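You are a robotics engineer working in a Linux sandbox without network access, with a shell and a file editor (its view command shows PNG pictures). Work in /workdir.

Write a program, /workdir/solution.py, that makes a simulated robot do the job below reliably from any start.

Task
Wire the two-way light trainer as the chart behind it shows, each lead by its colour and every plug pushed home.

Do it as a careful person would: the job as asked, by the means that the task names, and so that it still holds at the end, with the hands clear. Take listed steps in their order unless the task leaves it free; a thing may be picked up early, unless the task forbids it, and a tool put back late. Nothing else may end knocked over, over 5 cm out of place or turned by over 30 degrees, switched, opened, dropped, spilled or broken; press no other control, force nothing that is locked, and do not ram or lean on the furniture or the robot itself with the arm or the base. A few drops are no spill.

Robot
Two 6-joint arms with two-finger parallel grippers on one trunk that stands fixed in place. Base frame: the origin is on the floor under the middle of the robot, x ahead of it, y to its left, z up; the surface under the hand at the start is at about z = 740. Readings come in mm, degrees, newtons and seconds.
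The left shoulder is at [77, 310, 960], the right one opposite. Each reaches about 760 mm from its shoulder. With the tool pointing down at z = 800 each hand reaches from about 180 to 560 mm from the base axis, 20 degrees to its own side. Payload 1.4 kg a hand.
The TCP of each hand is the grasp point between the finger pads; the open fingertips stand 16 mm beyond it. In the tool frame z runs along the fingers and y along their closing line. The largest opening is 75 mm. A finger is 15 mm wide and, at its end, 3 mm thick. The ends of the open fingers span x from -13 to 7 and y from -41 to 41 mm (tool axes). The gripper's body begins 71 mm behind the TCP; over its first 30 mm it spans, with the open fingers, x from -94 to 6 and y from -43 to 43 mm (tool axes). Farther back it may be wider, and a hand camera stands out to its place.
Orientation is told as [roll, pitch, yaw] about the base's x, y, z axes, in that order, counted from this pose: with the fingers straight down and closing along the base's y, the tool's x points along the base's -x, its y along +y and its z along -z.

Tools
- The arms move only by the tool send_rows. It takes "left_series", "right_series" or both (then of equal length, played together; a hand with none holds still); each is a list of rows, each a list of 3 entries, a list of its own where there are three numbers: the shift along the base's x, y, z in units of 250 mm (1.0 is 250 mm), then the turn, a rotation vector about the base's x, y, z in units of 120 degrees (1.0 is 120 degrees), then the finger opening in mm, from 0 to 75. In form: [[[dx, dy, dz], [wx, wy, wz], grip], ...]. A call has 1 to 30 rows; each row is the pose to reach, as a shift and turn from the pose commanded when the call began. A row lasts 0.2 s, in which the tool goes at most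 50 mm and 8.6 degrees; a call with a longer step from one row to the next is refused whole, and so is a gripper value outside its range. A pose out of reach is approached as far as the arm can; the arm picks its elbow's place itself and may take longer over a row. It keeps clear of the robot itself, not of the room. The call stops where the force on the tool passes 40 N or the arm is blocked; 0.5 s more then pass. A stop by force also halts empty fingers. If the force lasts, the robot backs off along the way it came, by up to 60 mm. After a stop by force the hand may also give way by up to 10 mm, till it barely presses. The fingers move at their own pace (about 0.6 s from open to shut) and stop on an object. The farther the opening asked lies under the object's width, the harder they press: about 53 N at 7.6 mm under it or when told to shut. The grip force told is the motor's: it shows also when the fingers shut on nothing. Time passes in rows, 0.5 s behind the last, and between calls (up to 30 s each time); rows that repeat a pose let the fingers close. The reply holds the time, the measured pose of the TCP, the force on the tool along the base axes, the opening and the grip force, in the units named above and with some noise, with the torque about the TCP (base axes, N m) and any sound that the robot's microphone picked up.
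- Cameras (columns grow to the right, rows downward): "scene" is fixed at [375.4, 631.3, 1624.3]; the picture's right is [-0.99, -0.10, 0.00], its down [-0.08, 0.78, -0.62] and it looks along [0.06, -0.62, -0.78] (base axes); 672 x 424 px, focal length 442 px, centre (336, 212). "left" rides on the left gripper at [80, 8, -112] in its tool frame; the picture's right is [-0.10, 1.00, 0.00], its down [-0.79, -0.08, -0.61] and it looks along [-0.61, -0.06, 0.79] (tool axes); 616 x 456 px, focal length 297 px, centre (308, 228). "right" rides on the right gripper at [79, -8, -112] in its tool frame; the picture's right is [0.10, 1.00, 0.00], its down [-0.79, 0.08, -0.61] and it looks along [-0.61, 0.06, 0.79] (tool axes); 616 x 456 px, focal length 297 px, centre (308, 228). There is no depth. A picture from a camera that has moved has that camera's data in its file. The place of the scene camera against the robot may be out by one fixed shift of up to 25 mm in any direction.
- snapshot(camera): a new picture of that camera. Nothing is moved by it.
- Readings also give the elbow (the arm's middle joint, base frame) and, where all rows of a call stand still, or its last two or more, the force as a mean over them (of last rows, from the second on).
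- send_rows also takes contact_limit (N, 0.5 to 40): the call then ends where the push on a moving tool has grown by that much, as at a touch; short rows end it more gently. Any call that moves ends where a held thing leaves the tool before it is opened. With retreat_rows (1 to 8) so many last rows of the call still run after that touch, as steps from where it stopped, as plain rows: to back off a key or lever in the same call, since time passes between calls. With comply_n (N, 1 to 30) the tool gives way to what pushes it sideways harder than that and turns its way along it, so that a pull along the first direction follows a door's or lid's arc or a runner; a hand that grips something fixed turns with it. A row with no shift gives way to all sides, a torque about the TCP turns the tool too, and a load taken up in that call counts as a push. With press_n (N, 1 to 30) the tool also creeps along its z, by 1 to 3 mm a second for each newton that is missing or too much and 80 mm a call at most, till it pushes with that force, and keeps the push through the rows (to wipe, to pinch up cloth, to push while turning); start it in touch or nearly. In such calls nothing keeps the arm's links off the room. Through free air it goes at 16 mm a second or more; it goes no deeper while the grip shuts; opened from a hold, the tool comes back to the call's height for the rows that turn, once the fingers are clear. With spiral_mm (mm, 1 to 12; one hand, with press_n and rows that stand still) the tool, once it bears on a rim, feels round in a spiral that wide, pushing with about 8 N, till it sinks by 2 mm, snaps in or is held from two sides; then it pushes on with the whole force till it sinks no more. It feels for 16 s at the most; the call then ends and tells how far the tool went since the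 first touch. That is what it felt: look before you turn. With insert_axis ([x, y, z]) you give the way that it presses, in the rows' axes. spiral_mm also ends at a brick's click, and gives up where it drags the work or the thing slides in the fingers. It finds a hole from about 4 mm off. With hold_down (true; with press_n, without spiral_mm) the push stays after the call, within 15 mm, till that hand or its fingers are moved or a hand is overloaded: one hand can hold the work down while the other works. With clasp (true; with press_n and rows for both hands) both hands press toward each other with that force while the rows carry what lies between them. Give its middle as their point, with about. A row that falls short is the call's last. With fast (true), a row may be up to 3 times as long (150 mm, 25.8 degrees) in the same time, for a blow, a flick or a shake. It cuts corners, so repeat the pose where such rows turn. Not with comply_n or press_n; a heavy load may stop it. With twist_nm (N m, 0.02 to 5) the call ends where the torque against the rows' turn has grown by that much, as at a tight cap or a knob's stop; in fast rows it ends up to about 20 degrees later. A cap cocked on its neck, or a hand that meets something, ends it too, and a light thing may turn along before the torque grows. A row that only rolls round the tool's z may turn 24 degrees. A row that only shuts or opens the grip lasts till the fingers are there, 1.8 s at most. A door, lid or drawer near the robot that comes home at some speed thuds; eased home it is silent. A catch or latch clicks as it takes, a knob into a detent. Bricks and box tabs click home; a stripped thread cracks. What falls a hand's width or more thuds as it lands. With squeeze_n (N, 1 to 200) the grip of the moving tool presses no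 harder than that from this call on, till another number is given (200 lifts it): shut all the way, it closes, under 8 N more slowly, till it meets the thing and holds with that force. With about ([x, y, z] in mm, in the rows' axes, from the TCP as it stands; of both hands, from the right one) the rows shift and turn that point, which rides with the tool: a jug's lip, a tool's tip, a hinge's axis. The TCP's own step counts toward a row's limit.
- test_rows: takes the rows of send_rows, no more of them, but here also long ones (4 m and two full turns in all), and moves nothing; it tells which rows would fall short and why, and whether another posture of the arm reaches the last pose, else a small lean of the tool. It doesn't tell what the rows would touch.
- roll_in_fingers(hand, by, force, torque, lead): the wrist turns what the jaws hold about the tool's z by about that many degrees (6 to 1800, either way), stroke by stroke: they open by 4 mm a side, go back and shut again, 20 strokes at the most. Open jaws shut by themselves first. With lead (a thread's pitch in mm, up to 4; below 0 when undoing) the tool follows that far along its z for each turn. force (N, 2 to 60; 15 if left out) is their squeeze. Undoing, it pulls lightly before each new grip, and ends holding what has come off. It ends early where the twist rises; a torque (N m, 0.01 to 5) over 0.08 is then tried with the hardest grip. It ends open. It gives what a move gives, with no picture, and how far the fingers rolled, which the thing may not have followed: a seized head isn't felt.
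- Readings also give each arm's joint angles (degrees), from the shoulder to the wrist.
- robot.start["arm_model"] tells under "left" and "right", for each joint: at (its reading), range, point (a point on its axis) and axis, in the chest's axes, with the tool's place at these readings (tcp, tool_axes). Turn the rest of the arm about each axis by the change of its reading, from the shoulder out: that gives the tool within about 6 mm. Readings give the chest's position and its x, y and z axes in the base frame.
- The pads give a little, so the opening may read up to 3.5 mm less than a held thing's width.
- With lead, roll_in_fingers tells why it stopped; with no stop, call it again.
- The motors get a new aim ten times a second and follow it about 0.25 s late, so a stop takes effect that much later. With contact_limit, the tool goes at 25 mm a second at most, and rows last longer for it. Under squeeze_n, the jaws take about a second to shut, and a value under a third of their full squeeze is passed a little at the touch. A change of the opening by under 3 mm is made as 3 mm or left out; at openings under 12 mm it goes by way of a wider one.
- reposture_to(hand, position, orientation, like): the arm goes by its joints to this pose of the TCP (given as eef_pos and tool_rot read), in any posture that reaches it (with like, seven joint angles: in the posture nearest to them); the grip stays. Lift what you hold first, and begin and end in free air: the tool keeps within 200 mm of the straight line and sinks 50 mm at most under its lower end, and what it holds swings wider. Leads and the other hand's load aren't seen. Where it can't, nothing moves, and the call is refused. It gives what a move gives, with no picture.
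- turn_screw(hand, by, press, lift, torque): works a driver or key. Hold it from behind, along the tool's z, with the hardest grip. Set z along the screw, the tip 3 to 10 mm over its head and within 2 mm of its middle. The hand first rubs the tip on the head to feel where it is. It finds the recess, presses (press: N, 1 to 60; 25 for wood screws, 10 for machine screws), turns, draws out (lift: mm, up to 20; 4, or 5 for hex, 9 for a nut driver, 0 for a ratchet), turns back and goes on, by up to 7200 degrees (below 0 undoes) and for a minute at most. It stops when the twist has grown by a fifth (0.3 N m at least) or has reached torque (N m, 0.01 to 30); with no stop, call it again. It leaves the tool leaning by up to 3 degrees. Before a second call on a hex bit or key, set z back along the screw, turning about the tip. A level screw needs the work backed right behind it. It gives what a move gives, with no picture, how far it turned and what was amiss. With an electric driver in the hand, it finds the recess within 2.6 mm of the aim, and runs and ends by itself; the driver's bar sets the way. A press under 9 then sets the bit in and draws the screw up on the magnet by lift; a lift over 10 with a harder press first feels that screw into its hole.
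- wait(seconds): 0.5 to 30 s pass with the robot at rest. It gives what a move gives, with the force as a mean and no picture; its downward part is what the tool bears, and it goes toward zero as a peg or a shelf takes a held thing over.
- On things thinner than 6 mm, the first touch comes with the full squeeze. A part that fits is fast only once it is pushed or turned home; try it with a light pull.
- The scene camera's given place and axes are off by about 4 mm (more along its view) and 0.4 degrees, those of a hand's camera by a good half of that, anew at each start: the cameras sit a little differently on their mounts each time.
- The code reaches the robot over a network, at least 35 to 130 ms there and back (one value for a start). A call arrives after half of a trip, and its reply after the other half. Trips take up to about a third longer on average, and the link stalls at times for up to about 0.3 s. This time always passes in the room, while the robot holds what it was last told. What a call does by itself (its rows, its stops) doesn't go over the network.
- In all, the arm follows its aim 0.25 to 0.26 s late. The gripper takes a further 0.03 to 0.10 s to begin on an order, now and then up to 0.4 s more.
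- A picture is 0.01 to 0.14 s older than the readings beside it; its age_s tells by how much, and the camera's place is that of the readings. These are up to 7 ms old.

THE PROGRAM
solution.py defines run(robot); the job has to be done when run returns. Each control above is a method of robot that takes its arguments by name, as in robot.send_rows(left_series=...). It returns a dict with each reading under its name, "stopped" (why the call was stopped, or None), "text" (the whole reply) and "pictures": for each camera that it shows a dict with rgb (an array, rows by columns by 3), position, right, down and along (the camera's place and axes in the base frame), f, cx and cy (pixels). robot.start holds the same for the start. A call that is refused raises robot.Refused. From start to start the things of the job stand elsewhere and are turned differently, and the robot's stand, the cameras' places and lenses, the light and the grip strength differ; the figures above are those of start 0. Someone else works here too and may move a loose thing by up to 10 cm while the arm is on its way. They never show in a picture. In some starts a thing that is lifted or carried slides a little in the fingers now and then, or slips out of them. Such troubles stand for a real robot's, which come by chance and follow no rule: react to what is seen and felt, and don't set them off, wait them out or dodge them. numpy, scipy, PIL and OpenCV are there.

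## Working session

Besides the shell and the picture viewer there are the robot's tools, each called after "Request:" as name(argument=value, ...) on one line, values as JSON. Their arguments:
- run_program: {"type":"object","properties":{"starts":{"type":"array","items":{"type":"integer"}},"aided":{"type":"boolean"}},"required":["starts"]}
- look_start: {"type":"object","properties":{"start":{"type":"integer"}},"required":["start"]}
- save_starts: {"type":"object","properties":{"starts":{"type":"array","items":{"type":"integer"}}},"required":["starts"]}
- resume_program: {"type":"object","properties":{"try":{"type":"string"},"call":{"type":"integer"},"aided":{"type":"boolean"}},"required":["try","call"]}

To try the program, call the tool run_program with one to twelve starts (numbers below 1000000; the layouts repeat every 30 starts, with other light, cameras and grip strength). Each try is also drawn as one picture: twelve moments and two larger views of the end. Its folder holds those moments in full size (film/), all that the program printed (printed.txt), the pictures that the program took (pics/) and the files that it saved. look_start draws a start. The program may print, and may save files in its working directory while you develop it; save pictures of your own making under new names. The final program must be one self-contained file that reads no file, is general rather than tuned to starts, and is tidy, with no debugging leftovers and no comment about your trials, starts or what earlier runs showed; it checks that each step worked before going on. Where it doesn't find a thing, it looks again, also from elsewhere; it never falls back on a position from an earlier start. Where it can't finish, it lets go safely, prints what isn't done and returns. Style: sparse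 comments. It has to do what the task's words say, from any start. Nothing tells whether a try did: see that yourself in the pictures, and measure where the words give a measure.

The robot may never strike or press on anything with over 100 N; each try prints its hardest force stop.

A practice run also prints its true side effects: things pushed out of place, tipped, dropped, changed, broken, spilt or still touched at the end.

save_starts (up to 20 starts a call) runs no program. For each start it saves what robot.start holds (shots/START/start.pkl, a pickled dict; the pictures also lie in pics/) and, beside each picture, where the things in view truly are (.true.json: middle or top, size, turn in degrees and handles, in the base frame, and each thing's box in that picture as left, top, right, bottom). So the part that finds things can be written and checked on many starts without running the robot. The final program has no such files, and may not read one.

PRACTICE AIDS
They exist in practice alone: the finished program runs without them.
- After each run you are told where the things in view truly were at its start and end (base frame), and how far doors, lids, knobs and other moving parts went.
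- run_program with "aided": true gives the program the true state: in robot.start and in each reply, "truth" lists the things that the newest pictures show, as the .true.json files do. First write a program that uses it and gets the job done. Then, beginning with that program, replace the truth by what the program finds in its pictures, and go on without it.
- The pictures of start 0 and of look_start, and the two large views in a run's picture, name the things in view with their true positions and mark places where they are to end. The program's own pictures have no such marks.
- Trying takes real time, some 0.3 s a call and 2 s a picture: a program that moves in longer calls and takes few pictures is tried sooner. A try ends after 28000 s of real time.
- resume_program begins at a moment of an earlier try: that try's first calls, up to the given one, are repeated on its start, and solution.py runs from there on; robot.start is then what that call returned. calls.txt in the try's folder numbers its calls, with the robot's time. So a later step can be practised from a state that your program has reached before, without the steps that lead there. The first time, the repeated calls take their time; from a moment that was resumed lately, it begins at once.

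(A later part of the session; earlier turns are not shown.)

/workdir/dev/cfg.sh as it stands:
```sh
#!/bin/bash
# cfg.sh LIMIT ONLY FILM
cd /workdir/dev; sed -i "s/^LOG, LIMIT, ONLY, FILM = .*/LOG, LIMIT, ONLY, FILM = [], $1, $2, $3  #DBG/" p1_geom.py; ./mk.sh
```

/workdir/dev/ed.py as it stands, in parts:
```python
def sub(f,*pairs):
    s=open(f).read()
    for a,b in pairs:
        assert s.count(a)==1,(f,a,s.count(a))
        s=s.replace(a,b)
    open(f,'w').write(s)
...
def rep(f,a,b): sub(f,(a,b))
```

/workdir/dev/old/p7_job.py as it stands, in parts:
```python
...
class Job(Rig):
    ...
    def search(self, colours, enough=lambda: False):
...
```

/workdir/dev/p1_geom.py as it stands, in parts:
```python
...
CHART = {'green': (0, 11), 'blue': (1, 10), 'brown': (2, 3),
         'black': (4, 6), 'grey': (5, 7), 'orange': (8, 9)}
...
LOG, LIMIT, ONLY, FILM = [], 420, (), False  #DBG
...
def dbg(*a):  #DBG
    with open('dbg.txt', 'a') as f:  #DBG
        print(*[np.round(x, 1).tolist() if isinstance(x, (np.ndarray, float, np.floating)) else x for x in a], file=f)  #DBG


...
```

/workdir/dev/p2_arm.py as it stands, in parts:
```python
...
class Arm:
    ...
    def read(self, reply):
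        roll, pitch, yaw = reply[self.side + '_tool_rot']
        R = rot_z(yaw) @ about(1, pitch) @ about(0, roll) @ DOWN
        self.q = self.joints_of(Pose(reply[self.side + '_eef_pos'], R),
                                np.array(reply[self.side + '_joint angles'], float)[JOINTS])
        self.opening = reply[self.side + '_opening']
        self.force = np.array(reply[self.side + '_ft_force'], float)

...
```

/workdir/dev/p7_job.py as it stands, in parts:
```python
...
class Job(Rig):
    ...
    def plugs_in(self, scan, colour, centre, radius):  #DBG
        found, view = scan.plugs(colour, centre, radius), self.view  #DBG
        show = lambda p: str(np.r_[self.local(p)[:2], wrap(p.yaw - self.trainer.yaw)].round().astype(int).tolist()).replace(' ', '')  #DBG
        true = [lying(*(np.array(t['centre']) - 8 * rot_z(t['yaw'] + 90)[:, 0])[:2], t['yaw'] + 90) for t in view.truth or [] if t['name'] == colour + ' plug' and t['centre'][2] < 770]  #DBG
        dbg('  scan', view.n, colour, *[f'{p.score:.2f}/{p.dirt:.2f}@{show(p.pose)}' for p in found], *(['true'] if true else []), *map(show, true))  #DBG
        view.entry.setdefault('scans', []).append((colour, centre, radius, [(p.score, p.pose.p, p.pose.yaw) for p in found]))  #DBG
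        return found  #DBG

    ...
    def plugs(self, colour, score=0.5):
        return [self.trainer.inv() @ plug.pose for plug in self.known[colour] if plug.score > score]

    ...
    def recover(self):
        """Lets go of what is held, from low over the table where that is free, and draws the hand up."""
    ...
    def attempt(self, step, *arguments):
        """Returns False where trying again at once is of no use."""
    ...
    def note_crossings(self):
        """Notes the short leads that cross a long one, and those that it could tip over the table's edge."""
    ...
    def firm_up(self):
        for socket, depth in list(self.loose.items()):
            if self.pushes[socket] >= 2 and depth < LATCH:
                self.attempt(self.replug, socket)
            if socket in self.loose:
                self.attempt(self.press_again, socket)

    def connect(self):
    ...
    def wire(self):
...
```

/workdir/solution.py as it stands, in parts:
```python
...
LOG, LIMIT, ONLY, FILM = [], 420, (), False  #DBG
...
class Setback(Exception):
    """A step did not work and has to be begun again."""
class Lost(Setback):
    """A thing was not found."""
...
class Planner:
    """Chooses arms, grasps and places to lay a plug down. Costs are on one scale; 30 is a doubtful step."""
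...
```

```bash
cd /workdir/dev && sed -n 1,350p p7_job.py
```

```text
CARRY, TRANSIT = TABLE + 120, TABLE + 155
SEATED_SOLIDS = (PLUG_BODY, PLUG_TAIL)
WIGGLE = np.array([(0, 0), (1, 0), (1, 0), (0, 0), (-1, 0), (-1, 0), (0, 0), (0, 1), (0, 1), (0, 0), (0, -1), (0, -1), (0, 0)])
PECKS = (((0, 0.8), (0, 0.8), (0, 3.5), (0, -2)), ((0, 0.8), (0, 0.8), (0, 6), (-2.5, 1), (2.5, 1), (0, -4.5)))
ZONES = np.array([(100, 370, 0), (-85, 330, 0), (-85, 110, 0), (-85, -110, 0), (-85, -330, 0), (100, -370, 0)])

Choice = collections.namedtuple('Choice', 'rank doubt plug plan socket')


def colour_of(socket):
    return next(colour for colour in CHART if socket in CHART[colour])


def round_the_corner(x, y):
    """Stops, in the trainer frame, on the way from a point out into the lane before the panel."""
    if x > -50 and abs(y) > 250:
        side = np.sign(y) * max(abs(y), 335)
        return [(x, side), (LANE + 20, side)]
    return [(LANE + 20, y)] if x > -70 else []


class Job(Rig):
    def __init__(self, robot):
        super().__init__(robot)
        self.panel, self.calibration = Panel(), Calibration(self.arms)
        self.seated, self.loose, self.far_socket, self.crossings, self.perched = {}, {}, {}, set(), set()
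        self.known, self.pushes = {colour: [] for colour in CHART}, collections.Counter()
        self.planner, self.busy = Planner(self.calibration, self.seated), None

    @property
    def trainer(self):
        return self.calibration.trainer

    def local(self, pose):
        return self.trainer.inv()(pose.p)

    def seated_solids(self):
        return [at_socket(socket, HOME)(solid) for socket in self.seated for solid in SEATED_SOLIDS]

    def rise(self, arm, height):
        tool = arm.tool()
        if tool.p[2] > height - 20:
            return []
        clear = tool.moved(25 * ([0, 0, 1] - tool.R[:, 1] * tool.R[2, 1]))
        return ([arm.solve(clear)] if arm.leeway(clear) > 0 else []) + [arm.over(clear, height)]

    def park(self, arm):
        azimuth = 35 * arm.sign
        place = arm.base + rot_z(azimuth) @ [230, 0, 90]
        if norm(arm.tool().p - place) > 40:
            self.move(arm, *self.rise(arm, TRANSIT), arm.near(place, azimuth, 0), straight=False)

    def travel(self, arm, goal):
        """Brings an empty hand over the top of things to a joint goal."""
        if self.busy is not arm:
            self.park(self.arms[1 - self.arms.index(arm)])
            self.busy = arm
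        tool, goals = arm.tool(goal), []
        if norm((tool.p - arm.tool().p)[:2]) > 30 or np.abs(goal - arm.q)[5] > 25:
            goals = self.rise(arm, TRANSIT)
            if tool.p[2] < TRANSIT - 20:
                goals.append(arm.over(tool, TRANSIT))
        self.move(arm, *goals, goal, straight=False)

    def sight(self, view, held=()):
        """Matches the panel; returns the trainer's pose as it stands to this arm just now."""
        guess = view.camera.seen_from(self.trainer)
        guesses, reach = [guess], (14, 14)
        if self.calibration.count(view.arm) < 2:
            guesses, reach = [guess.at(Pose(guess.pose.p + [dx, 0, 0], rot(turn) @ guess.pose.R))
                              for dx in range(-50, 51, 25) for turn in corners(*[(-5, 0, 5)] * 3)], (90, 40)
        camera, matched, share, covariance = self.panel.locate(view, guesses, reach, self.seated_solids() + list(held))
        dbg('  sight', view.n, view.arm.side, matched, int(100 * share), camera.pose(Calibration.AHEAD) - guess.pose(Calibration.AHEAD), rotvec(camera.pose.R @ guess.pose.R.T))  #DBG
        view.entry['sight'] = (camera.pose.p, camera.pose.R, matched, share)  #DBG
        if matched < 30 or share < 0.65:
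            return None
        self.calibration.add_sighting(view, camera.pose, covariance)
        return view.camera.pose @ camera.pose.inv()

    def trainer_guesses(self):
        def suggested(pictures):
            found = [f for p in pictures for f in yellow_labels(np.asarray(p[0]), p[1])]
            return [pose for _, pose in sorted(found, key=lambda f: f[0])]

        pictures = self.robot.start['pictures']
        for names in (['scene'], SIDES):
            yield from suggested([(pictures[n]['rgb'], stated_camera(pictures[n])) for n in names])
        for arm in self.arms:
            for azimuth in (-40, 0, 40):
                self.travel(arm, arm.near(arm.base + rot_z(azimuth) @ [300, 0, 110], azimuth, 15))
                view = self.look(arm)
                yield from suggested([(view.rgb, view.camera)])

    def calibrate(self, arm):
        middle = np.clip(self.trainer.inv()(arm.base)[1] - 230 * arm.sign, -170, 170)
        views = [View(arm, self.robot.start['pictures'][arm.side])]
        for x, y, z, yaw, tilt, roll in ((-140, 20, 100, -10, 12, 0), (-150, -80, 75, 10, 25, 10), (-120, 110, 110, -45, 15, -10),
                                         (-140, -30, 130, -5, 0, -12), (-100, -40, 60, 0, 25, 0), (-150, 60, 80, 25, 20, 0)):
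            p = self.trainer([x, middle + y * arm.sign, z])
            self.travel(arm, arm.near(p, self.trainer.yaw + yaw * arm.sign, tilt, roll * arm.sign))
            views.append(self.look(arm))
            shift = fingertip_shift(arm, views)
            if shift is not None:
                arm.mount_shift = shift
            dbg('  shift', shift)  #DBG
            self.sight(views[-1])
            if self.calibration.count(arm) >= 5 or len(views) > 3 and not self.calibration.count(arm):
                break
        dbg('calibrated', arm.side, self.calibration.place, arm.errors)  #DBG
        return self.calibration.count(arm) >= 2

    def survey(self):
        for guess in self.trainer_guesses():
            self.calibration.place, self.calibration.records = np.r_[guess.p, guess.yaw], []
            lane = self.trainer([[LANE, y, 0] for y in range(-270, 271, 30)])
            arms = [arm for arm in self.arms if norm(lane - arm.base).min() < 580]
            if any([self.calibrate(arm) for arm in arms]):
                self.planner.arms = [arm for arm in arms if self.calibration.count(arm) >= 4 or self.calibrate(arm)]
                for zone in self.zones():
                    self.inspect(zone, CHART)
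                self.note_crossings()
                return
        raise Setback('the trainer was not found')

    def zones(self, anchor=None):
        start = self.busy.tool().p if anchor is None else self.trainer(cord_root(anchor))
        return sorted(self.trainer(ZONES), key=lambda zone: norm(zone - start))

    def scan(self, arm):
        view = self.look(arm)
        self.view = view  #DBG
        return TableScan(view, self.trainer, TRAINER_SOLIDS + self.seated_solids())

    def plugs_in(self, scan, colour, centre, radius):  #DBG
        found, view = scan.plugs(colour, centre, radius), self.view  #DBG
        show = lambda p: str(np.r_[self.local(p)[:2], wrap(p.yaw - self.trainer.yaw)].round().astype(int).tolist()).replace(' ', '')  #DBG
        true = [lying(*(np.array(t['centre']) - 8 * rot_z(t['yaw'] + 90)[:, 0])[:2], t['yaw'] + 90) for t in view.truth or [] if t['name'] == colour + ' plug' and t['centre'][2] < 770]  #DBG
        dbg('  scan', view.n, colour, *[f'{p.score:.2f}/{p.dirt:.2f}@{show(p.pose)}' for p in found], *(['true'] if true else []), *map(show, true))  #DBG
        view.entry.setdefault('scans', []).append((colour, centre, radius, [(p.score, p.pose.p, p.pose.yaw) for p in found]))  #DBG
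        return found  #DBG

    def inspect(self, point, colours=()):
        """Looks down on a part of the table, and brings the map and the known plugs up to date."""
        point, yaw = np.r_[point[:2], TABLE + HALF], self.trainer.yaw
        arm = min(self.planner.arms, key=lambda a: norm(point - a.base) - 120 * (a is self.busy))
        arm.grip = 50
        self.travel(arm, arm.near(np.r_[point[:2], TRANSIT] - 15 * direction(yaw), yaw, 0))
        scan, new = self.scan(arm), []
        self.planner.table.update(scan)
        for colour in colours:
            found = [plug for plug in self.plugs_in(scan, colour, point, 180) if self.plausible(colour, plug.pose)]
            self.known[colour] = found + [
                old for old in self.known[colour] if all(norm(old.pose.p - plug.pose.p) > 25 for plug in found)
                and not (np.abs(old.pose.p - point).max() < 160 and scan.sees(old.pose.p[None, None]))]
            new += found
        return new

    def anchor(self, colour):
        return next((socket for socket in CHART[colour] if socket in self.seated), None)

    def wired(self, colour):
        return set(CHART[colour]) <= set(self.seated)

    def plausible(self, colour, pose):
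        place, anchor = self.local(pose), self.anchor(colour)
        return (place[0] > TABLE_EDGE - 10 and abs(place[1]) < 520
                and (anchor is None or norm(place - cord_root(anchor)) < CORD_LENGTH[colour] + 50))

    def plugs(self, colour, score=0.5):
        return [self.trainer.inv() @ plug.pose for plug in self.known[colour] if plug.score > score]

    def forget(self, colour, pose):
        self.known[colour] = [plug for plug in self.known[colour] if norm(plug.pose.p - pose.p) > 12]

    def openings(self, colour, plug):
        """The sockets that a plug may go to, with costs. A long lead gets no loop if its inner plug takes the near one."""
        sockets = [socket for socket in CHART[colour] if socket not in self.seated]
        if len(sockets) == 1 or colour in SHORT:
            return [(socket, 0) for socket in sockets]
        pin = self.trainer.R.T @ max(self.known[colour], key=lambda other: other.score).pose.R[:, 0]
        far = self.far_socket.setdefault(colour, max(sockets, key=lambda socket: SOCKET_Y[socket] * pin[1]))
        x, y, _ = np.transpose([self.local(plug.pose)] + [other.p for other in self.plugs(colour)])
        way = x + 0.3 * np.abs(y - SOCKET_Y[far])
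        return [(far, 12)] if way[0] < way.max() - 5 else [(sum(sockets) - far, 0)]

    def edge_risk(self, colour, plug):
        """A lead springs open as one plug is lifted, which would push a twin that lies further out off the table."""
        x = min((other.p[0] for other in self.plugs(colour, 0.35)), default=0)
        return 45 * ramp(x, -110, -160) * (x < self.local(plug.pose)[0] - 15)

    def choose(self, colour, anchor):
        """The most promising known plug of a colour, with a socket and a plan for it."""
        choices, landings = [], {}
        for plug in self.known[colour]:
            doubt = 60 * ramp(plug.score, 0.56, 0.3) + 70 * max(0, plug.dirt - 0.08)
            for socket, extra in self.openings(colour, plug):
                plan = self.planner.pick(plug.pose, socket)
                if anchor is None and colour in SHORT and plan.arm:
                    if (plan.arm, socket) not in landings:
                        twin = sum(CHART[colour]) - socket
                        landings[plan.arm, socket] = self.planner.landing(plan.arm, self.planner.holds[0], colour, SOCKET_Y[socket], twin)[0]
                    extra = min(landings[plan.arm, socket], 40) / 2 + self.edge_risk(colour, plug)
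                choices.append(Choice(min(plan.cost, 85) + doubt + extra + 50 * (plug.score < 0.45), doubt, plug, plan, socket))
        return min(choices, key=lambda choice: choice.rank, default=None)

    def find(self, colour, anchor):
        """Looks at the most promising plug, or else further afield, till the choice rests on a new picture."""
        zones, new = self.zones(anchor), []
        for _ in range(14):
            choice = self.choose(colour, anchor)
            if choice and not any(choice.plug is plug for plug in new):
                self.forget(colour, choice.plug.pose)
                new += self.inspect(choice.plug.pose.p, [colour])
            elif zones and (not choice or choice.plug.score < 0.45 or not choice.plan.arm):
                new += self.inspect(zones.pop(0), [colour])
            else:
                return choice
        return None

    def grasp(self, plan, locate, shut):
        """Shuts the fingers on a thing on the table, after a last look from close by; returns where along it they are."""
        arm, target = plan.arm, plan.target
        grasp = target.inv() @ plan.tool
        self.planner.failures.append(plan)
        self.travel(arm, arm.over(plan.tool, plan.tool.p[2] + 70))
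        for _ in range(3):
            self.move(arm, arm.solve((target @ grasp).moved([0, 0, 26])), step=25)
            target = locate(self.scan(arm), target)
            if target is None:
                raise Setback('the lead is not where it was')
            gap = self.set_down(arm, target @ grasp)
            dbg('  touch', target.inv()(arm.tool().p) - grasp.p, 'gap', gap, 'F', arm.force)  #DBG
            if gap > 6.5:
                raise Setback('the fingers stand on something')
            # Where the table is lower than expected, the thing lies further off than it seemed.
            along = target.inv()(arm.tool()([2, 0, 16]) + 1.2 * min(gap, 2) * direction(hand_angles(arm.tool().R)[0]))[0]
            if gap < 3:
                self.calibration.add_touch(arm)
            if gap > -2.5:
                break
        self.planner.table.age()
        self.set_grip(arm, shut)
        dbg('  grip', arm.opening)  #DBG
        self.check_held(arm)
        return along

    def set_down(self, arm, tool):
        """Lowers the fingertips gently onto the table; returns how far above it they seem to be."""
        high, low = arm.solve(tool.moved([0, 0, 22])), arm.solve(tool)
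        lag = self.creep(arm, high, low, 2.5)
        if self.drive(arm, [low + lag + (high - low) * height / 22 for height in (16, 10, 5, 0, -5, -9)]):
            raise Setback('the hand met something on its way down')
        gap = arm.tool()(fingertips(arm.opening))[:, 2].min() - TABLE
        if arm.force[2] > 9.5:
            self.drive(arm, [arm.q + arm.give(arm.q, np.array([0, 0, -5.0]), FINGER_APEX)])
            dbg('    relieved', arm.force, arm.tool()(fingertips(arm.opening))[:, 2].min() - TABLE - gap)  #DBG
        return gap

    def pick(self, colour, plan):
        """Grips a lying plug; returns the tool's pose in the plug's frame."""
        def locate(scan, near):
            for plug in self.plugs_in(scan, colour, near.p, 36):
                x, y, _ = plug.pose.p + 2 * direction(heading(near.p - scan.camera.pose.p))
                turn = wrap(plug.pose.yaw - near.yaw)
                if norm(plug.pose.p - near.p) < 17 and abs(turn) < 48:
                    # A plug that is propped up by its cord seems to turn with the view.
                    return lying(x, y, near.yaw + (turn if abs(turn) < 20 else turn / 2.5))
            return None

        arm = plan.arm
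        arm.grip, arm.load = OPEN + 0.15 * abs(plan.skew), 9.5
        along = self.grasp(plan, locate, 0)
        self.forget(colour, plan.target)
        return grasp_poses(plan.turn, plan.tilt, 0, along, SHUT)

    def tug(self, colour, tug):
        """Draws a plug into the open by its cord."""
        arm = tug.arm
        arm.grip, arm.load = PINCH + tug.skew ** 2 / 250, 0.45
        self.grasp(tug, lambda scan, near: scan.cord(colour, near), 1)
        if arm.opening > 6.5:
            raise Setback('there is more than the cord between the fingers')
        self.known[colour].insert(0, Plug(0.7, tug.spot, 0))
        slackened = tug.goal.moved(10 * direction(heading(tug.target.p - tug.goal.p)))
        self.tow(arm, *[arm.solve(pose) for pose in (arm.tool().moved([0, 0, 25]), tug.goal.moved([0, 0, 25]), slackened)])
        self.let_go(arm)

    def lift(self, arm, hold, colour, anchor):
        """Raises a gripped plug a little and checks how it sits in the fingers."""
        tool = arm.tool()
        self.tow(arm, arm.near(tool.p + [0, 0, 45] + 10 * self.slack(tool, anchor), *hand_angles(tool.R)))
        view = self.look(arm)
        view.entry['hold'] = (hold.p, hold.R); view.entry['colour'] = colour  #DBG
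        dbg('  lifted', view.n, arm.opening, 'stray', [int(100 * cover(view, c, hold)) for c in strangers(colour)])  #DBG
        if arm.opening > 12.8:
            raise Setback('the grip is not clean')
        if backwards(hold):
            return hold
        # As a last resort, the cord of a finished lead may ride along between the fingers.
        strays = [other for other in strangers(colour) if cover(view, other, hold) > 0.07]
        if strays and (len(self.planner.failures) < 4 or not all(map(self.wired, strays))):
            raise Setback('another cord is between the fingers')
        return fit_hold(view, colour, hold)

    def slack(self, tool, anchor):
        """The way in which a lead with one plug in its socket slackens."""
        if anchor is None:
            return np.zeros(3)
        return direction(heading(self.trainer(cord_root(anchor)) - tool.p))

    def staging(self, goal):
        """The pose in the lane from which a held plug is lowered to a goal."""
        x, y, _ = self.local(goal)
        return Pose(np.r_[self.trainer([min(x, LANE + 20), y, 0])[:2], CARRY], goal.R)

    def carry(self, arm, goal, anchor):
        """Brings the held plug round the trainer's corner and along its front, to above a pose."""
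        tool, last = arm.tool(), self.staging(goal)
        here = self.trainer.inv()(tool.p + 20 * self.slack(tool, anchor))[:2]
        stops = [self.trainer([x, y, 0]) for x, y in [here, *round_the_corner(*here)]]
        if norm((last.p - stops[-1])[:2]) > 150:
            stops.append(0.4 * stops[-1] + 0.6 * last.p)
        yaw, tilt, _ = hand_angles(tool.R)
        self.tow(arm, *[arm.near(np.r_[stop[:2], CARRY], yaw, tilt) for stop in stops], arm.over(last, CARRY))

    def between(self, arm, a, b):
        """Joint goals along the straight way from one pose to another."""
        first, turn = hand_angles(a.R), wrap(hand_angles(b.R) - hand_angles(a.R))
        return [arm.near(a.p + (b.p - a.p) * s, *(first + turn * s)) for s in (1 / 3, 2 / 3, 1)]

    def fly(self, arm, hold, goal, colour, socket, start=None):
        """Carries a lead through the air, and lays its dangling plug in the open on the way down to a goal."""
        cost, spot, rest = self.planner.landing(arm, hold, colour, self.local(goal)[1], sum(CHART[colour]) - socket)
        dbg('  landing', cost, self.local(rest)[:2], wrap(spot.yaw - self.trainer.yaw))  #DBG
        if cost > 500:
            return self.carry(arm, goal, None)
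        here, pin, onward = self.local(arm.tool()), spot([PIN, 0, 0]), -spot.R[:, 0]
        x, y, _ = next((plug([PIN, 0, 0]) for plug in self.plugs(colour, 0.3) if norm(plug.p - here) < 130), here)
        ups = self.between(arm, arm.tool(), aloft(arm, hold, colour, self.trainer([start or max(x, LANE + 15), y, 0])))
        for q in ups if FILM else ():  #DBG
            self.tow(arm, q); self.film(arm); ups = []  #DBG
        self.tow(arm, *ups)
        across = [aloft(arm, hold, colour, point) for point in
                  [self.trainer([*stop, 0]) for stop in round_the_corner(x, y)[-1:]] + [pin - 25 * onward]]
        down = [aloft(arm, hold, colour, pin + ahead * onward, -ahead) for ahead in (-25, 25, 80)]
        for poses in (across, down):
            self.move(arm, *evenly([arm.cmd] + [arm.over(pose, pose.p[2]) for pose in poses]))
            self.check_held(arm)
```

```bash
cd /workdir/dev && sed -n 351,700p p7_job.py
```

```text
            self.film(arm)  #DBG
        self.known[colour] = [Plug(0.7, rest, 0)]
        # A long cord is paid out along the lane, past the goal and back.
        last, spare = self.staging(goal), (CORD_LENGTH[colour] - 300) / 2
        beyond = last.moved(spare * self.trainer.R @ [0.2, np.sign(onward @ self.trainer.R[:, 1]), 0.7])
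        self.tow(arm, *self.between(arm, down[-1], beyond), *[arm.over(last, CARRY)] * (spare > 0))
        self.film(arm)  #DBG

    def film(self, arm):  #DBG
        if FILM:  #DBG
            truth = self.robot.snapshot(camera='scene').get('truth') or []  #DBG
            dbg('   film', self.local(arm.tool()), *[(t['name'][:3], self.trainer.inv()(np.array(t['centre'], float)).round().astype(int).tolist(), round(wrap(t['yaw'] + 90 - self.trainer.yaw))) for t in truth if t['name'] == self.colour + ' plug'])  #DBG

    def bring(self, arm, hold, goal, colour, socket, anchor):
        if anchor is None and colour in SHORT:
            self.fly(arm, hold, goal, colour, socket)
        else:
            self.carry(arm, goal, anchor)

    def lay_down(self, arm, hold, colour, socket, anchor, nearby=False):
        spot = self.planner.resting_place(arm, hold, colour, socket, anchor, nearby)
        tool = spot @ hold
        if not nearby:
            self.bring(arm, hold, tool, colour, socket, anchor)
        elif norm((tool.p - arm.tool().p)[:2]) < 100 and self.local(arm.tool())[0] < -50:
            self.tow(arm, arm.over(tool, max(arm.tool().p[2], tool.p[2] + 40)))
        else:
            self.carry(arm, tool, anchor)
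        self.tow(arm, arm.solve(tool.moved([0, 0, 35])))
        self.set_down(arm, tool)
        self.known[colour].insert(0, Plug(1.0, arm.tool() @ hold.inv(), 0))
        self.let_go(arm)

    def let_go(self, arm):
        self.set_grip(arm, 25)
        self.move(arm, *self.rise(arm, arm.tool().p[2] + 70), step=20)

    def insert(self, way, colour):
        """Starts the held plug in its socket, trying round about where the pin meets the rim."""
        arm, above = way.arm, way.tool(-30, (0, 35))
        self.tow(arm, arm.over(above, above.p[2]), way.aim(-STANDOFF - 10))
        for offsets in PECKS:
            self.move(arm, way.aim(-STANDOFF), step=6)
            self.check_held(arm)
            view = self.look(arm)
            view.entry['hold'] = (way.hold.p, way.hold.R); view.entry['socket'] = way.socket; view.entry['colour'] = colour  #DBG
            way.hold = fit_hold(view, colour, way.hold)
            plug = self.trainer.inv() @ arm.tool() @ way.hold.inv()
            way.frame = self.sight(view, [plug(solid) for solid in SEATED_SOLIDS]) or self.trainer
            dbg('  seen', way.tip(), self.true_plug(view, way.socket))  #DBG
            for i, offset in enumerate(offsets):
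                depth = self.peck(way, offset)
                if depth is None:
                    return
                if i == 0:
                    # Where the pin met the rim tells how far along the camera's line of sight the plug sits.
                    way.hold = Pose(np.clip(depth, -6, 6) * np.array([1, 0, -0.55])) @ way.hold
        raise Setback('the pin does not find the socket')

    def peck(self, way, offset):
        """Tries the pin once; returns None if it has gone in, or else the depth at which it was stopped."""
        arm, self.snapped = way.arm, False
        lag = self.creep(arm, way.aim(-9, 0, offset), way.aim(4, 0, offset), 1.2)
        goals = [way.aim(depth, 0, offset) for depth in (-6, -3, 0, 3, 6, 9)] + [way.aim(10, 2, offset)]
        stopped = self.drive(arm, goals + lag)
        met = way.tip()[0]
        dbg('   met', offset, way.tip(), 'F', arm.force @ way.frame.R)  #DBG
        stopped = stopped or self.drive(arm, [way.aim(met + 7, force) + lag for force in (7, 11, 11)], step=25)
        tried = way.tip()[0]
        dbg('   tried', way.tip(), 'F', arm.force @ way.frame.R)  #DBG
        self.check_held(arm)
        if self.snapped or not stopped and (tried - met > 4.4 or tried > 10):
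            return None
        self.look(arm)  #DBG
        self.drive(arm, [way.aim(0), way.aim(-STANDOFF - 4)], step=20)
        return tried - 3.7

    def shove(self, way, least=0):
        """Pushes ever harder, rocking the plug, till it snaps in; then eases off and returns its depth."""
        arm, most = way.arm, way.most_force()

        def rock(force, torque):
            stopped = self.drive(arm, [way.push(min(force, most), twist) for twist in torque * WIGGLE], step=25)
            dbg('   push', min(force, most), way.tip(), 'F', arm.force @ way.frame.R, torque, self.snapped)  #DBG
            return stopped

        stopped, force = None, 17
        for force, torque in () if self.snapped else ((17, 0.3), (22, 0.5), (27, 0.5)):
            stopped = rock(force, torque)
            if stopped or self.snapped or force > most:
                break
        snapped = self.snapped
        if snapped and not stopped:
            rock(max(force + 2, 24), 0.4)
        depth = 2.5 + (HOME if snapped else np.clip(way.tip()[0] - FLEX * norm(arm.force), least, HOME))
        self.drive(arm, [way.aim(depth + 2, min(5, norm(arm.force))), way.aim(depth)], DITHER, step=25)
        dbg('   eased', way.tip(), 'F', arm.force @ way.frame.R)  #DBG
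        return self.shove(way) if self.snapped and not snapped else way.tip()[0]

    def press(self, way):
        """Pushes a started plug home and lets go of it; one that does not snap in is noted as loose."""
        arm, depth = way.arm, self.shove(way)
        if not self.snapped and depth < 7:
            self.drive(arm, [way.aim(-5), way.aim(-STANDOFF - 4)], step=15)
            raise Setback('the plug has not gone in')
        self.seated[way.socket], self.pushes[way.socket] = colour_of(way.socket), 0
        if not self.snapped:
            self.loose[way.socket] = np.clip(depth - 2, 9, LATCH)
        self.let_go(arm)

    def approach(self, arm, hold, socket, start=-STANDOFF - 6, margin=0):
        """The best approach to a socket from a depth on, and its cost."""
        for cost, roll in sorted(zip(self.planner.socket_cost(arm, hold[None], socket, start, margin)[:, 0], ROLLS)):
            way = Approach(arm, self.trainer, hold, socket, roll)
            if np.isfinite(cost) and all(self.reaches(arm, way.tool(start, (y, -2))) for y in (-3, 3)):
                return way, cost
        return None, np.inf

    def take_hold(self, socket, depth, lean):
        """Grips a plug that is in its socket, with the hand leaning as nearly as it can by that much."""
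        tilts, alongs = np.transpose([(46, -2), (38, -3), (30, -5), (26, -7), (22, -9), (16, -11)])
        holds = grasp_poses(0, tilts, 0, alongs, SHUT).moved([0, 0, -1.5])
        options = [(cost + abs(tilt - lean), way) for arm in self.planner.arms for i, tilt in enumerate(tilts)
                   for way, cost in [self.approach(arm, holds[i], socket, 4 if lean > 30 else -STANDOFF, -2)] if way]
        if not options:
            raise Setback('no arm reaches the socket')
        _, way = sorted(options, key=lambda option: option[0])[self.pushes[socket] % min(3, len(options))]
        arm = way.arm
        self.pushes[socket] += 1
        dbg('== again', socket, arm.side, _, hand_angles(way.hold.R)[1], way.roll, depth, way.most_force(), self.reply['clock'])  #DBG
        arm.grip, arm.load = OPEN, 9.5
        self.travel(arm, way.aim(depth, offset=way.above(30)))
        view = self.look(arm)
        way.frame = self.sight(view) or self.trainer
        goals = [way.aim(depth, offset=way.above(height)) for height in (22, 16, 10, 5, 0)]
        self.go(arm, goals[1:] + self.creep(arm, goals[0], goals[-1], 2.5))
        self.set_grip(arm, 0)
        self.look(arm)  #DBG
        if not self.holding(arm):
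            if self.pushes[socket] > 5 or not shows(view, way.frame, at_socket(socket, depth), colour_of(socket)):
                del self.seated[socket]
                self.loose.pop(socket, None)
            raise Setback('the plug was not gripped')
        self.loose.pop(socket, None)
        return way

    def press_again(self, socket):
        """Pushes a loose plug on, with the hand leaning far for a harder push."""
        depth = self.loose[socket]
        way, self.snapped = self.take_hold(socket, depth, 46), False
        self.shove(way, min(depth + 1, HOME))
        self.let_go(way.arm)

    def pull(self, way):
        """Pulls ever harder, rocking the plug, till it comes out."""
        arm = way.arm
        for force in np.linspace(8, way.most_force(), 7):
            stopped = self.drive(arm, [way.aim(HOME - FLEX * force, -force, (0, force / 2), twist) for twist in 0.3 * WIGGLE], step=25)
            dbg('   pull', force, way.tip(), 'F', arm.force @ way.frame.R, self.reply.get('heard'))  #DBG
            self.check_held(arm)
            if way.tip()[0] < -FLEX * force - 4:
                del self.seated[way.socket]
                return self.move(arm, *self.rise(arm, CARRY))
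            if stopped:
                break
        self.drive(arm, [way.aim(HOME)], DITHER, step=25)
        raise Setback('the plug does not come out')

    def replug(self, socket):
        """Pulls a plug out: to lay it down, which frees a cord from under it, or to fetch its lost twin into the open."""
        colour, self.pushes[socket] = colour_of(socket), 0
        way = self.take_hold(socket, self.loose.get(socket, HOME), 26)
        self.pull(way)
        self.planner.failures.clear()
        arm, hold, goal, anchor = way.arm, way.hold, way.tool(-STANDOFF), self.anchor(colour)
        try:
            if anchor is not None:
                return self.lay_down(arm, hold, colour, socket, anchor)
            with contextlib.suppress(Setback):
                self.fly(arm, hold, goal, colour, socket, TABLE_EDGE - 5)
            self.check_held(arm)
            self.carry(arm, goal, None)
            self.insert(way, colour)
            self.press(way)
        except Setback:
            if self.holding(arm):
                self.lay_down(arm, hold, colour, socket, anchor, nearby=True)
            raise

    def true_plug(self, view, socket):  #DBG
        near = [t for t in view.truth or [] if 'plug' in t['name'] and norm(np.array(t['centre']) - view.arm.tool().p) < 35]  #DBG
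        return [(np.round(self.trainer.inv()(np.array(t['centre'], float)) - [0, SOCKET_Y[socket], 0], 1).tolist(), round(wrap(t['yaw'] + 90 - self.trainer.yaw)), t['tilt']) for t in near]  #DBG

    def plug_in(self, colour, plan, socket, anchor):
        """Picks a plug up and puts it in its socket, or where it can be taken to there."""
        arm, hold = plan.arm, self.pick(colour, plan)
        try:
            hold = self.lift(arm, hold, colour, anchor)
            way, cost = self.approach(arm, hold, socket)
            if plan.turn or not way or not plan.direct and cost >= RELAY:
                return self.lay_down(arm, hold, colour, socket, anchor)
            self.bring(arm, hold, way.tool(-STANDOFF), colour, socket, anchor)
            self.insert(way, colour)
            self.press(way)
        except Setback as setback:
            dbg('  setback with plug:', setback)  #DBG
            if self.holding(arm):
                self.lay_down(arm, hold, colour, socket, anchor, nearby=True)
            raise
        self.planner.failures.clear()

    def advance(self, colour):
        """Takes one step towards seating a plug of a lead."""
        dbg('==', colour, self.reply['clock'], sorted(self.seated))  #DBG
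        anchor = self.anchor(colour)
        if anchor is not None and len(self.planner.failures) > 5:
            return self.replug(anchor)
        if anchor is None and colour in SHORT and self.seated:
            middle = np.mean([SOCKET_Y[socket] for socket in CHART[colour]])
            points = self.trainer([[-90, middle + y, 0] for y in (-150, 150)])
            for point in sorted(points, key=lambda point: norm(point - self.busy.tool().p)):
                self.inspect(point)
        choice = self.find(colour, anchor)
        plan, doubt = (choice.plan, choice.doubt) if choice else (Plan(np.inf, np.inf), 0)
        if choice and plan.arm: dbg(' plan', colour, choice.socket, plan.arm.side, plan.cost, plan.risk, doubt, self.local(plan.target)[:2], wrap(plan.target.yaw - self.trainer.yaw), 'turn/tilt/roll/skew', plan.turn, plan.tilt, plan.roll, plan.skew, plan.direct)  #DBG
        if plan.risk + doubt > 32 + 12 * sum(isinstance(failed, Tug) for failed in self.planner.failures):
            socket = choice.socket if choice else next(socket for socket in CHART[colour] if socket != anchor)
            tug = self.planner.tug(colour, socket, anchor, choice.plug.pose if choice and choice.plug.score > 0.4 else None)
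            dbg(' tug', tug.cost, *([tug.arm.side, self.local(tug.target)[:2], self.local(tug.goal)[:2], self.local(tug.spot)[:2], wrap(tug.spot.yaw - self.trainer.yaw)] if tug.arm else []))  #DBG
            if tug.arm and tug.cost < min(plan.cost + doubt + 4, 500 if anchor is None else 85):
                return self.tug(colour, tug)
        if not plan.arm and anchor is not None:
            return self.replug(anchor)
        if not plan.arm:
            raise Lost('no plug within reach was found')
        self.plug_in(colour, plan, choice.socket, anchor)
        if colour in LONG and anchor is None:
            self.inspect(self.trainer([-85, 330 * np.sign(SOCKET_Y[choice.socket]), 0]), SHORT)
            self.note_crossings()

    def recover(self):
        """Lets go of what is held, from low over the table where that is free, and draws the hand up."""
        arm = self.busy
        tool = arm.tool()
        x, y, _ = self.local(tool)
        if self.holding(arm) and tool.p[2] > TABLE + 35 and (-170 < x < -55 or x > -170 and abs(y) > 310):
            self.drive(arm, [arm.over(tool, TABLE + 28)], step=15)
        if arm.grip < 25:
            self.set_grip(arm, 25)
        self.drive(arm, self.rise(arm, TRANSIT) or [arm.cmd], step=20)
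        if norm(arm.force) < 5:
            arm.allow_for_lag()

    def attempt(self, step, *arguments):
        """Returns False where trying again at once is of no use."""
        try:
            step(*arguments)
        except Setback as setback:
            dbg('  SETBACK', setback)  #DBG
            self.recover()
            return not isinstance(setback, Lost)
        return True

    def review(self, sockets):
        """Measures how deep three plugs side by side sit, and notes those that are not home."""
        for x, z, tilt in ((-35, 88, 22), (-25, 100, 14)):
            tool = self.trainer @ Pose([x, SOCKET_Y[sockets[1]], z], hand_rotation(0, tilt))
            arm = max(self.planner.arms, key=lambda a: min(a.leeway(tool), 15) + (a is self.busy))
            arm.grip = 75
            self.travel(arm, arm.near(tool.p, *hand_angles(tool.R)))
            view = self.look(arm)
            frame = self.sight(view)
            if frame:
                for socket in set(sockets) & set(self.seated):
                    gap = plug_gap(view, frame, at_socket(socket, HOME), colour_of(socket))
                    dbg('  gap', socket, gap)  #DBG
                    self.loose.pop(socket, None)
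                    if gap > 0.65:
                        self.loose[socket] = HOME - gap
                return

    def note_crossings(self):
        """Notes the short leads that cross a long one, and those that it could tip over the table's edge."""
        table = self.planner.table
        for short in SHORT:
            for path, long in itertools.product([table.course(short, plug) for plug in self.plugs(short, 0.35)], LONG):
                if table.touches(path, long):
                    self.crossings.add((short, long))
                    if len(path) > 25 and path[:, 0].min() < TABLE_EDGE + 38 and table.at(long, path[None]).max() < 0.3:
                        self.perched.add(short)
        dbg('crossings', *self.crossings, self.perched)  #DBG

    def urgency(self, colour):
        """Long leads come early, as others would cover their plugs, but not so that they drag a loose lead along."""
        begun = self.anchor(colour) is not None
        crossed = any(colour in pair and not any(map(self.wired, pair)) for pair in self.crossings)
        if colour in SHORT:
            rank = -1 if begun else 0 if colour in self.perched else 3 if crossed else 5
            return rank, abs(sum(SOCKET_Y[socket] for socket in CHART[colour]))
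        x, y, _ = np.transpose([plug.p for plug in self.plugs(colour)] or [(0, 600, 0)])
        return 1 if not begun and (crossed or x.max() < -32) else 4 if crossed else 2, np.abs(y).min()

    def missing(self):
        return [socket for socket in range(12) if socket not in self.seated or socket in self.loose]

    def firm_up(self):
        for socket, depth in list(self.loose.items()):
            if self.pushes[socket] >= 2 and depth < LATCH:
                self.attempt(self.replug, socket)
            if socket in self.loose:
                self.attempt(self.press_again, socket)

    def connect(self):
        self.planner.failures.clear()
        tries = dict.fromkeys(CHART, 9)
        while waiting := [colour for colour in CHART if tries[colour] and not self.wired(colour)]:
            colour = min(waiting, key=self.urgency)
            if ONLY and all(map(self.wired, ONLY)): return  #DBG
            self.colour = colour  #DBG
            tries[colour] = tries[colour] - 1 if self.attempt(self.advance, colour) else 0
            self.firm_up()

    def wire(self):
        self.survey()
        for _ in range(7):
            self.firm_up()
            self.connect()
            if ONLY: return  #DBG
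            for first in range(0, 12, 3):
                self.attempt(self.review, range(first, first + 3))
            if not self.missing():
                return


def run(robot):
    job = Job(robot)
    try:
        job.attempt(job.wire)
        for arm in job.arms:
            job.attempt(job.park, arm)
    except Exception:  #DBG
        print(traceback.format_exc().splitlines()[-1]); dbg(traceback.format_exc()[-(14 if job.reply["clock"] >= LIMIT else 1500):])  #DBG
    pickle.dump((LOG, {**robot.start, 'pictures': {k: {**p, 'rgb': None} for k, p in robot.start['pictures'].items()}}), open('log.pkl', 'wb'))  #DBG
    import resource; dbg('END', job.reply['clock'], job.missing(), 'MB', resource.getrusage(0).ru_maxrss // 1024, 'cpu', time.process_time())  #DBG
    missing = [f'{colour} to socket {socket + 1}' for colour in CHART for socket in CHART[colour] if socket in job.missing()]
    print('Not done: ' + ', '.join(missing) if missing else 'All plugs are home.')
```

```bash
cd /workdir/dev && mkdir -p old/b33 && cp p[1-9]*_*.py old/b33/ && cat ed.py && python3 - <<'E'
from ed import rep, between
s=open('p7_job.py').read()
i=s.index('    def wire(self):')
s=s[:i]+'''    def wire(self):
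        for _ in range(7):
            if not self.surveyed and not self.attempt(self.survey):
                return
            if self.surveyed:
                self.firm_up()
                self.connect()
                if ONLY: return  #DBG
                for first in range(0, 12, 3):
                    self.attempt(self.review, range(first, first + 3))
                if not self.missing():
                    return


def run(robot):
    job = Job(robot)
    global JOB; JOB = job  #DBG
    job.wire()
    for arm in job.arms:
        job.attempt(job.park, arm)
    missing = [f'{colour} to socket {socket + 1}' for colour in CHART for socket in CHART[colour] if socket in job.missing()]
    print('Not done: ' + ', '.join(missing) if missing else 'All plugs are home.')
_run = run  #DBG
def run(robot):  #DBG
    try:  #DBG
        _run(robot)  #DBG
    except Exception:  #DBG
        print(traceback.format_exc().splitlines()[-1]); dbg(traceback.format_exc()[-(14 if JOB.reply["clock"] >= LIMIT else 1500):])  #DBG
    pickle.dump((LOG, {**robot.start, 'pictures': {k: {**p, 'rgb': None} for k, p in robot.start['pictures'].items()}}), open('log.pkl', 'wb'))  #DBG
    import resource; dbg('END', JOB.reply['clock'], JOB.missing(), 'MB', resource.getrusage(0).ru_maxrss // 1024, 'cpu', time.process_time())  #DBG
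'''
open('p7_job.py','w').write(s)
E
cat res.sh; cat x_res.py; grep -rn "Refused" /workdir/runs*/*/printed.txt /workdir/*/*/printed.txt 2>/dev/null | head; ls /workdir
```

```text
def sub(f,*pairs):
    s=open(f).read()
    for a,b in pairs:
        assert s.count(a)==1,(f,a,s.count(a))
        s=s.replace(a,b)
    open(f,'w').write(s)
def between(f,a,b,new):
    s=open(f).read(); i=s.index(a); j=s.index(b,i); open(f,'w').write(s[:i]+new+s[j:])
def rep(f,a,b): sub(f,(a,b))
#!/bin/bash
# res.sh run LIMIT ONLY FILM [code]
cd /workdir/dev; ./cfg.sh $2 "$3" $4 >/dev/null
python3 - "$1" "${5:-job.urgency = lambda c: c not in ONLY; job.connect()}" <<'PY'
import sys
open('../solution.py','a').write(open('x_res.py').read().replace('@RUN@',sys.argv[1]).replace('@DO@',sys.argv[2]))
PY
python3 -m py_compile ../solution.py && echo ok


def run(robot):
    now = robot.start
    log, start = pickle.load(open('/workdir/runs/@RUN@/log.pkl', 'rb'))
    robot.start = start
    job = Job(robot)
    snaps = [e for tag, e in log if tag == 'snap' and e['clock'] <= now['clock']]
    job.seated.update(next((e['seated'] for tag, e in log if tag == 'snap' and e['clock'] > now['clock']), snaps[-1]['seated']))
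    job.calibration.place = snaps[-1]['place']
    for e in snaps:
        a = job.arms[SIDES.index(e['side'])]
        a.errors, a.mount_shift = e['errors'], e['shift']
    class V: pass
    for e in snaps:
        if 'sight' in e and e['sight'][2] >= 30 and e['sight'][3] >= 0.65:
            v = V(); v.arm, v.q = job.arms[SIDES.index(e['side'])], e['q']
            job.calibration.add_sighting(v, Pose(*e['sight'][:2]), np.diag([0.05] * 3 + [1e-6] * 3))
    job.planner.arms = [a for a in job.arms if job.calibration.count(a)]
    job.reply = robot.wait(seconds=0.5)
    for a in job.arms:
        moves = [e for tag, e in log if tag == 'move' and e['side'] == a.side and e['clock'] <= now['clock'] + 0.05]
        a.read(job.reply)
        if moves: a.cmd = moves[-1]['cmd']; a.allow_for_lag()
        a.grip = round(a.opening)
    job.busy = job.arms[SIDES.index([e for tag, e in log if tag == 'move' and e['clock'] <= now['clock'] + 0.05][-1]['side'])]
    try:
        job.colour = ONLY[0]
        @DO@
        job.inspect(job.trainer([-85, -110, 0])); job.inspect(job.trainer([-85, 110, 0]))
    except Exception:
        print(traceback.format_exc()[-900:])
    pickle.dump((LOG, start), open('log.pkl', 'wb'))
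/workdir/runs/004_start0/printed.txt:2:['Refused', 'start']
/workdir/runs/006_start0/printed.txt:25:    raise Refused(got["refused"])
/workdir/runs/006_start0/printed.txt:26:Refused: row 11 steps farther than a row can; nothing moved
/workdir/runs/004_start0/printed.txt:2:['Refused', 'start']
/workdir/runs/006_start0/printed.txt:25:    raise Refused(got["refused"])
/workdir/runs/006_start0/printed.txt:26:Refused: row 11 steps farther than a row can; nothing moved
__pycache__
dev
pics
runs
shots
solution.py
start0
```

```bash
cd /workdir/dev && python3 - <<'E'
from ed import rep, between
f='p7_job.py'
rep(f,"""        except Setback as setback:
            dbg('  SETBACK', setback)  #DBG
            self.recover()
""","""        except Exception as setback:
            if isinstance(setback, TimeoutError): raise  #DBG
            dbg('  SETBACK', setback if isinstance(setback, Setback) else 'BUG ' + traceback.format_exc()[-900:])  #DBG
            with contextlib.suppress(Setback, self.robot.Refused):
                self.recover(self.busy or self.arms[0])
""")
rep(f,"""    def recover(self):
        \"\"\"Lets go of what is held, from low over the table where that is free, and draws the hand up.\"\"\"
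        arm = self.busy
""","""    def recover(self, arm):
        \"\"\"Lets go of what is held, from low over the table where that is free, and draws the hand up.\"\"\"
""")
rep(f,"""                self.note_crossings()
                return
        raise Setback('the trainer was not found')""","""                self.note_crossings()
                self.surveyed = True
                return
        raise Lost('the trainer was not found')""")
rep(f,"self.planner, self.busy = Planner(self.calibration, self.seated), None","self.planner, self.busy, self.surveyed = Planner(self.calibration, self.seated), None, False")
rep(f,"""        except Setback as setback:
            dbg('  setback with plug:', setback)  #DBG""","""        except Setback:
            dbg('  setback with plug:', traceback.format_exc().splitlines()[-1].split(': ', 1)[-1])  #DBG""")
E
cat > strip.py <<'E'
"""Builds the final solution.py: no debug lines; lists unused names."""
import ast, glob, re, collections
src = ''.join(open(f).read() for f in sorted(glob.glob('/workdir/dev/p[1-9]*_*.py')))
src = ''.join(l for l in src.splitlines(True) if not l.rstrip().endswith('#DBG'))
src = src.replace('self.plugs_in(scan, ', 'scan.plugs(')
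src = re.sub(r'\n\n\n+(    \S)', r'\n\n\1', src)
src = re.sub(r'\n{4,}', '\n\n\n', src).rstrip() + '\n'
assert not re.search(r'dbg|DBG|LOG\b|LIMIT|ONLY|FILM|truth|pickle|traceback|open\(', src)
open('/workdir/solution.py', 'w').write(src)
tree = ast.parse(src)
loads = collections.Counter([n.id for n in ast.walk(tree) if isinstance(n, ast.Name) and isinstance(n.ctx, ast.Load)] + [n.attr for n in ast.walk(tree) if isinstance(n, ast.Attribute) and isinstance(n.ctx, ast.Load)])
for n in ast.walk(tree):
    if isinstance(n, (ast.FunctionDef, ast.ClassDef)) and not loads[n.name] and not n.name.startswith('__') and n.name != 'run': print('unused def', n.name)
    if isinstance(n, ast.Attribute) and isinstance(n.ctx, ast.Store) and not loads[n.attr]: print('unused attr', n.attr)
    if isinstance(n, ast.FunctionDef):
        used = {m.id for m in ast.walk(n) if isinstance(m, ast.Name) and isinstance(m.ctx, ast.Load)}
        made = {m.id for m in ast.walk(n) if isinstance(m, ast.Name) and isinstance(m.ctx, ast.Store)} | {a.arg for a in n.args.args}
        if made - used - {'_', 'self'}: print('unused in', n.name, made - used - {'_', 'self'})
for n in tree.body:
    if isinstance(n, ast.Assign):
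        for m in ast.walk(n.targets[0]):
            if isinstance(m, ast.Name) and not loads[m.id]: print('unused const', m.id)
import builtins
ns = {}; exec(compile(src, 'solution', 'exec'), ns)
stores = {n.id for n in ast.walk(tree) if isinstance(n, ast.Name) and isinstance(n.ctx, ast.Store)} | {n.arg for n in ast.walk(tree) if isinstance(n, ast.arg)} | {n.name for n in ast.walk(tree) if isinstance(n, (ast.FunctionDef, ast.ExceptHandler))}
print('undefined', {n.id for n in ast.walk(tree) if isinstance(n, ast.Name)} - stores - set(ns) - set(dir(builtins)))
print(len(src.splitlines()), 'lines; longest', max(map(len, src.splitlines())))
E
python3 strip.py
```

```text
undefined set()
1905 lines; longest 141
```

```bash
cd /workdir/dev && ./cfg.sh 2600 "()" False && df -h /workdir | tail -1 && du -sh /workdir/runs
```

```text
1988 ../solution.py
/dev/vda        252G  4.1G   78G   5% /
2.4G	/workdir/runs
```

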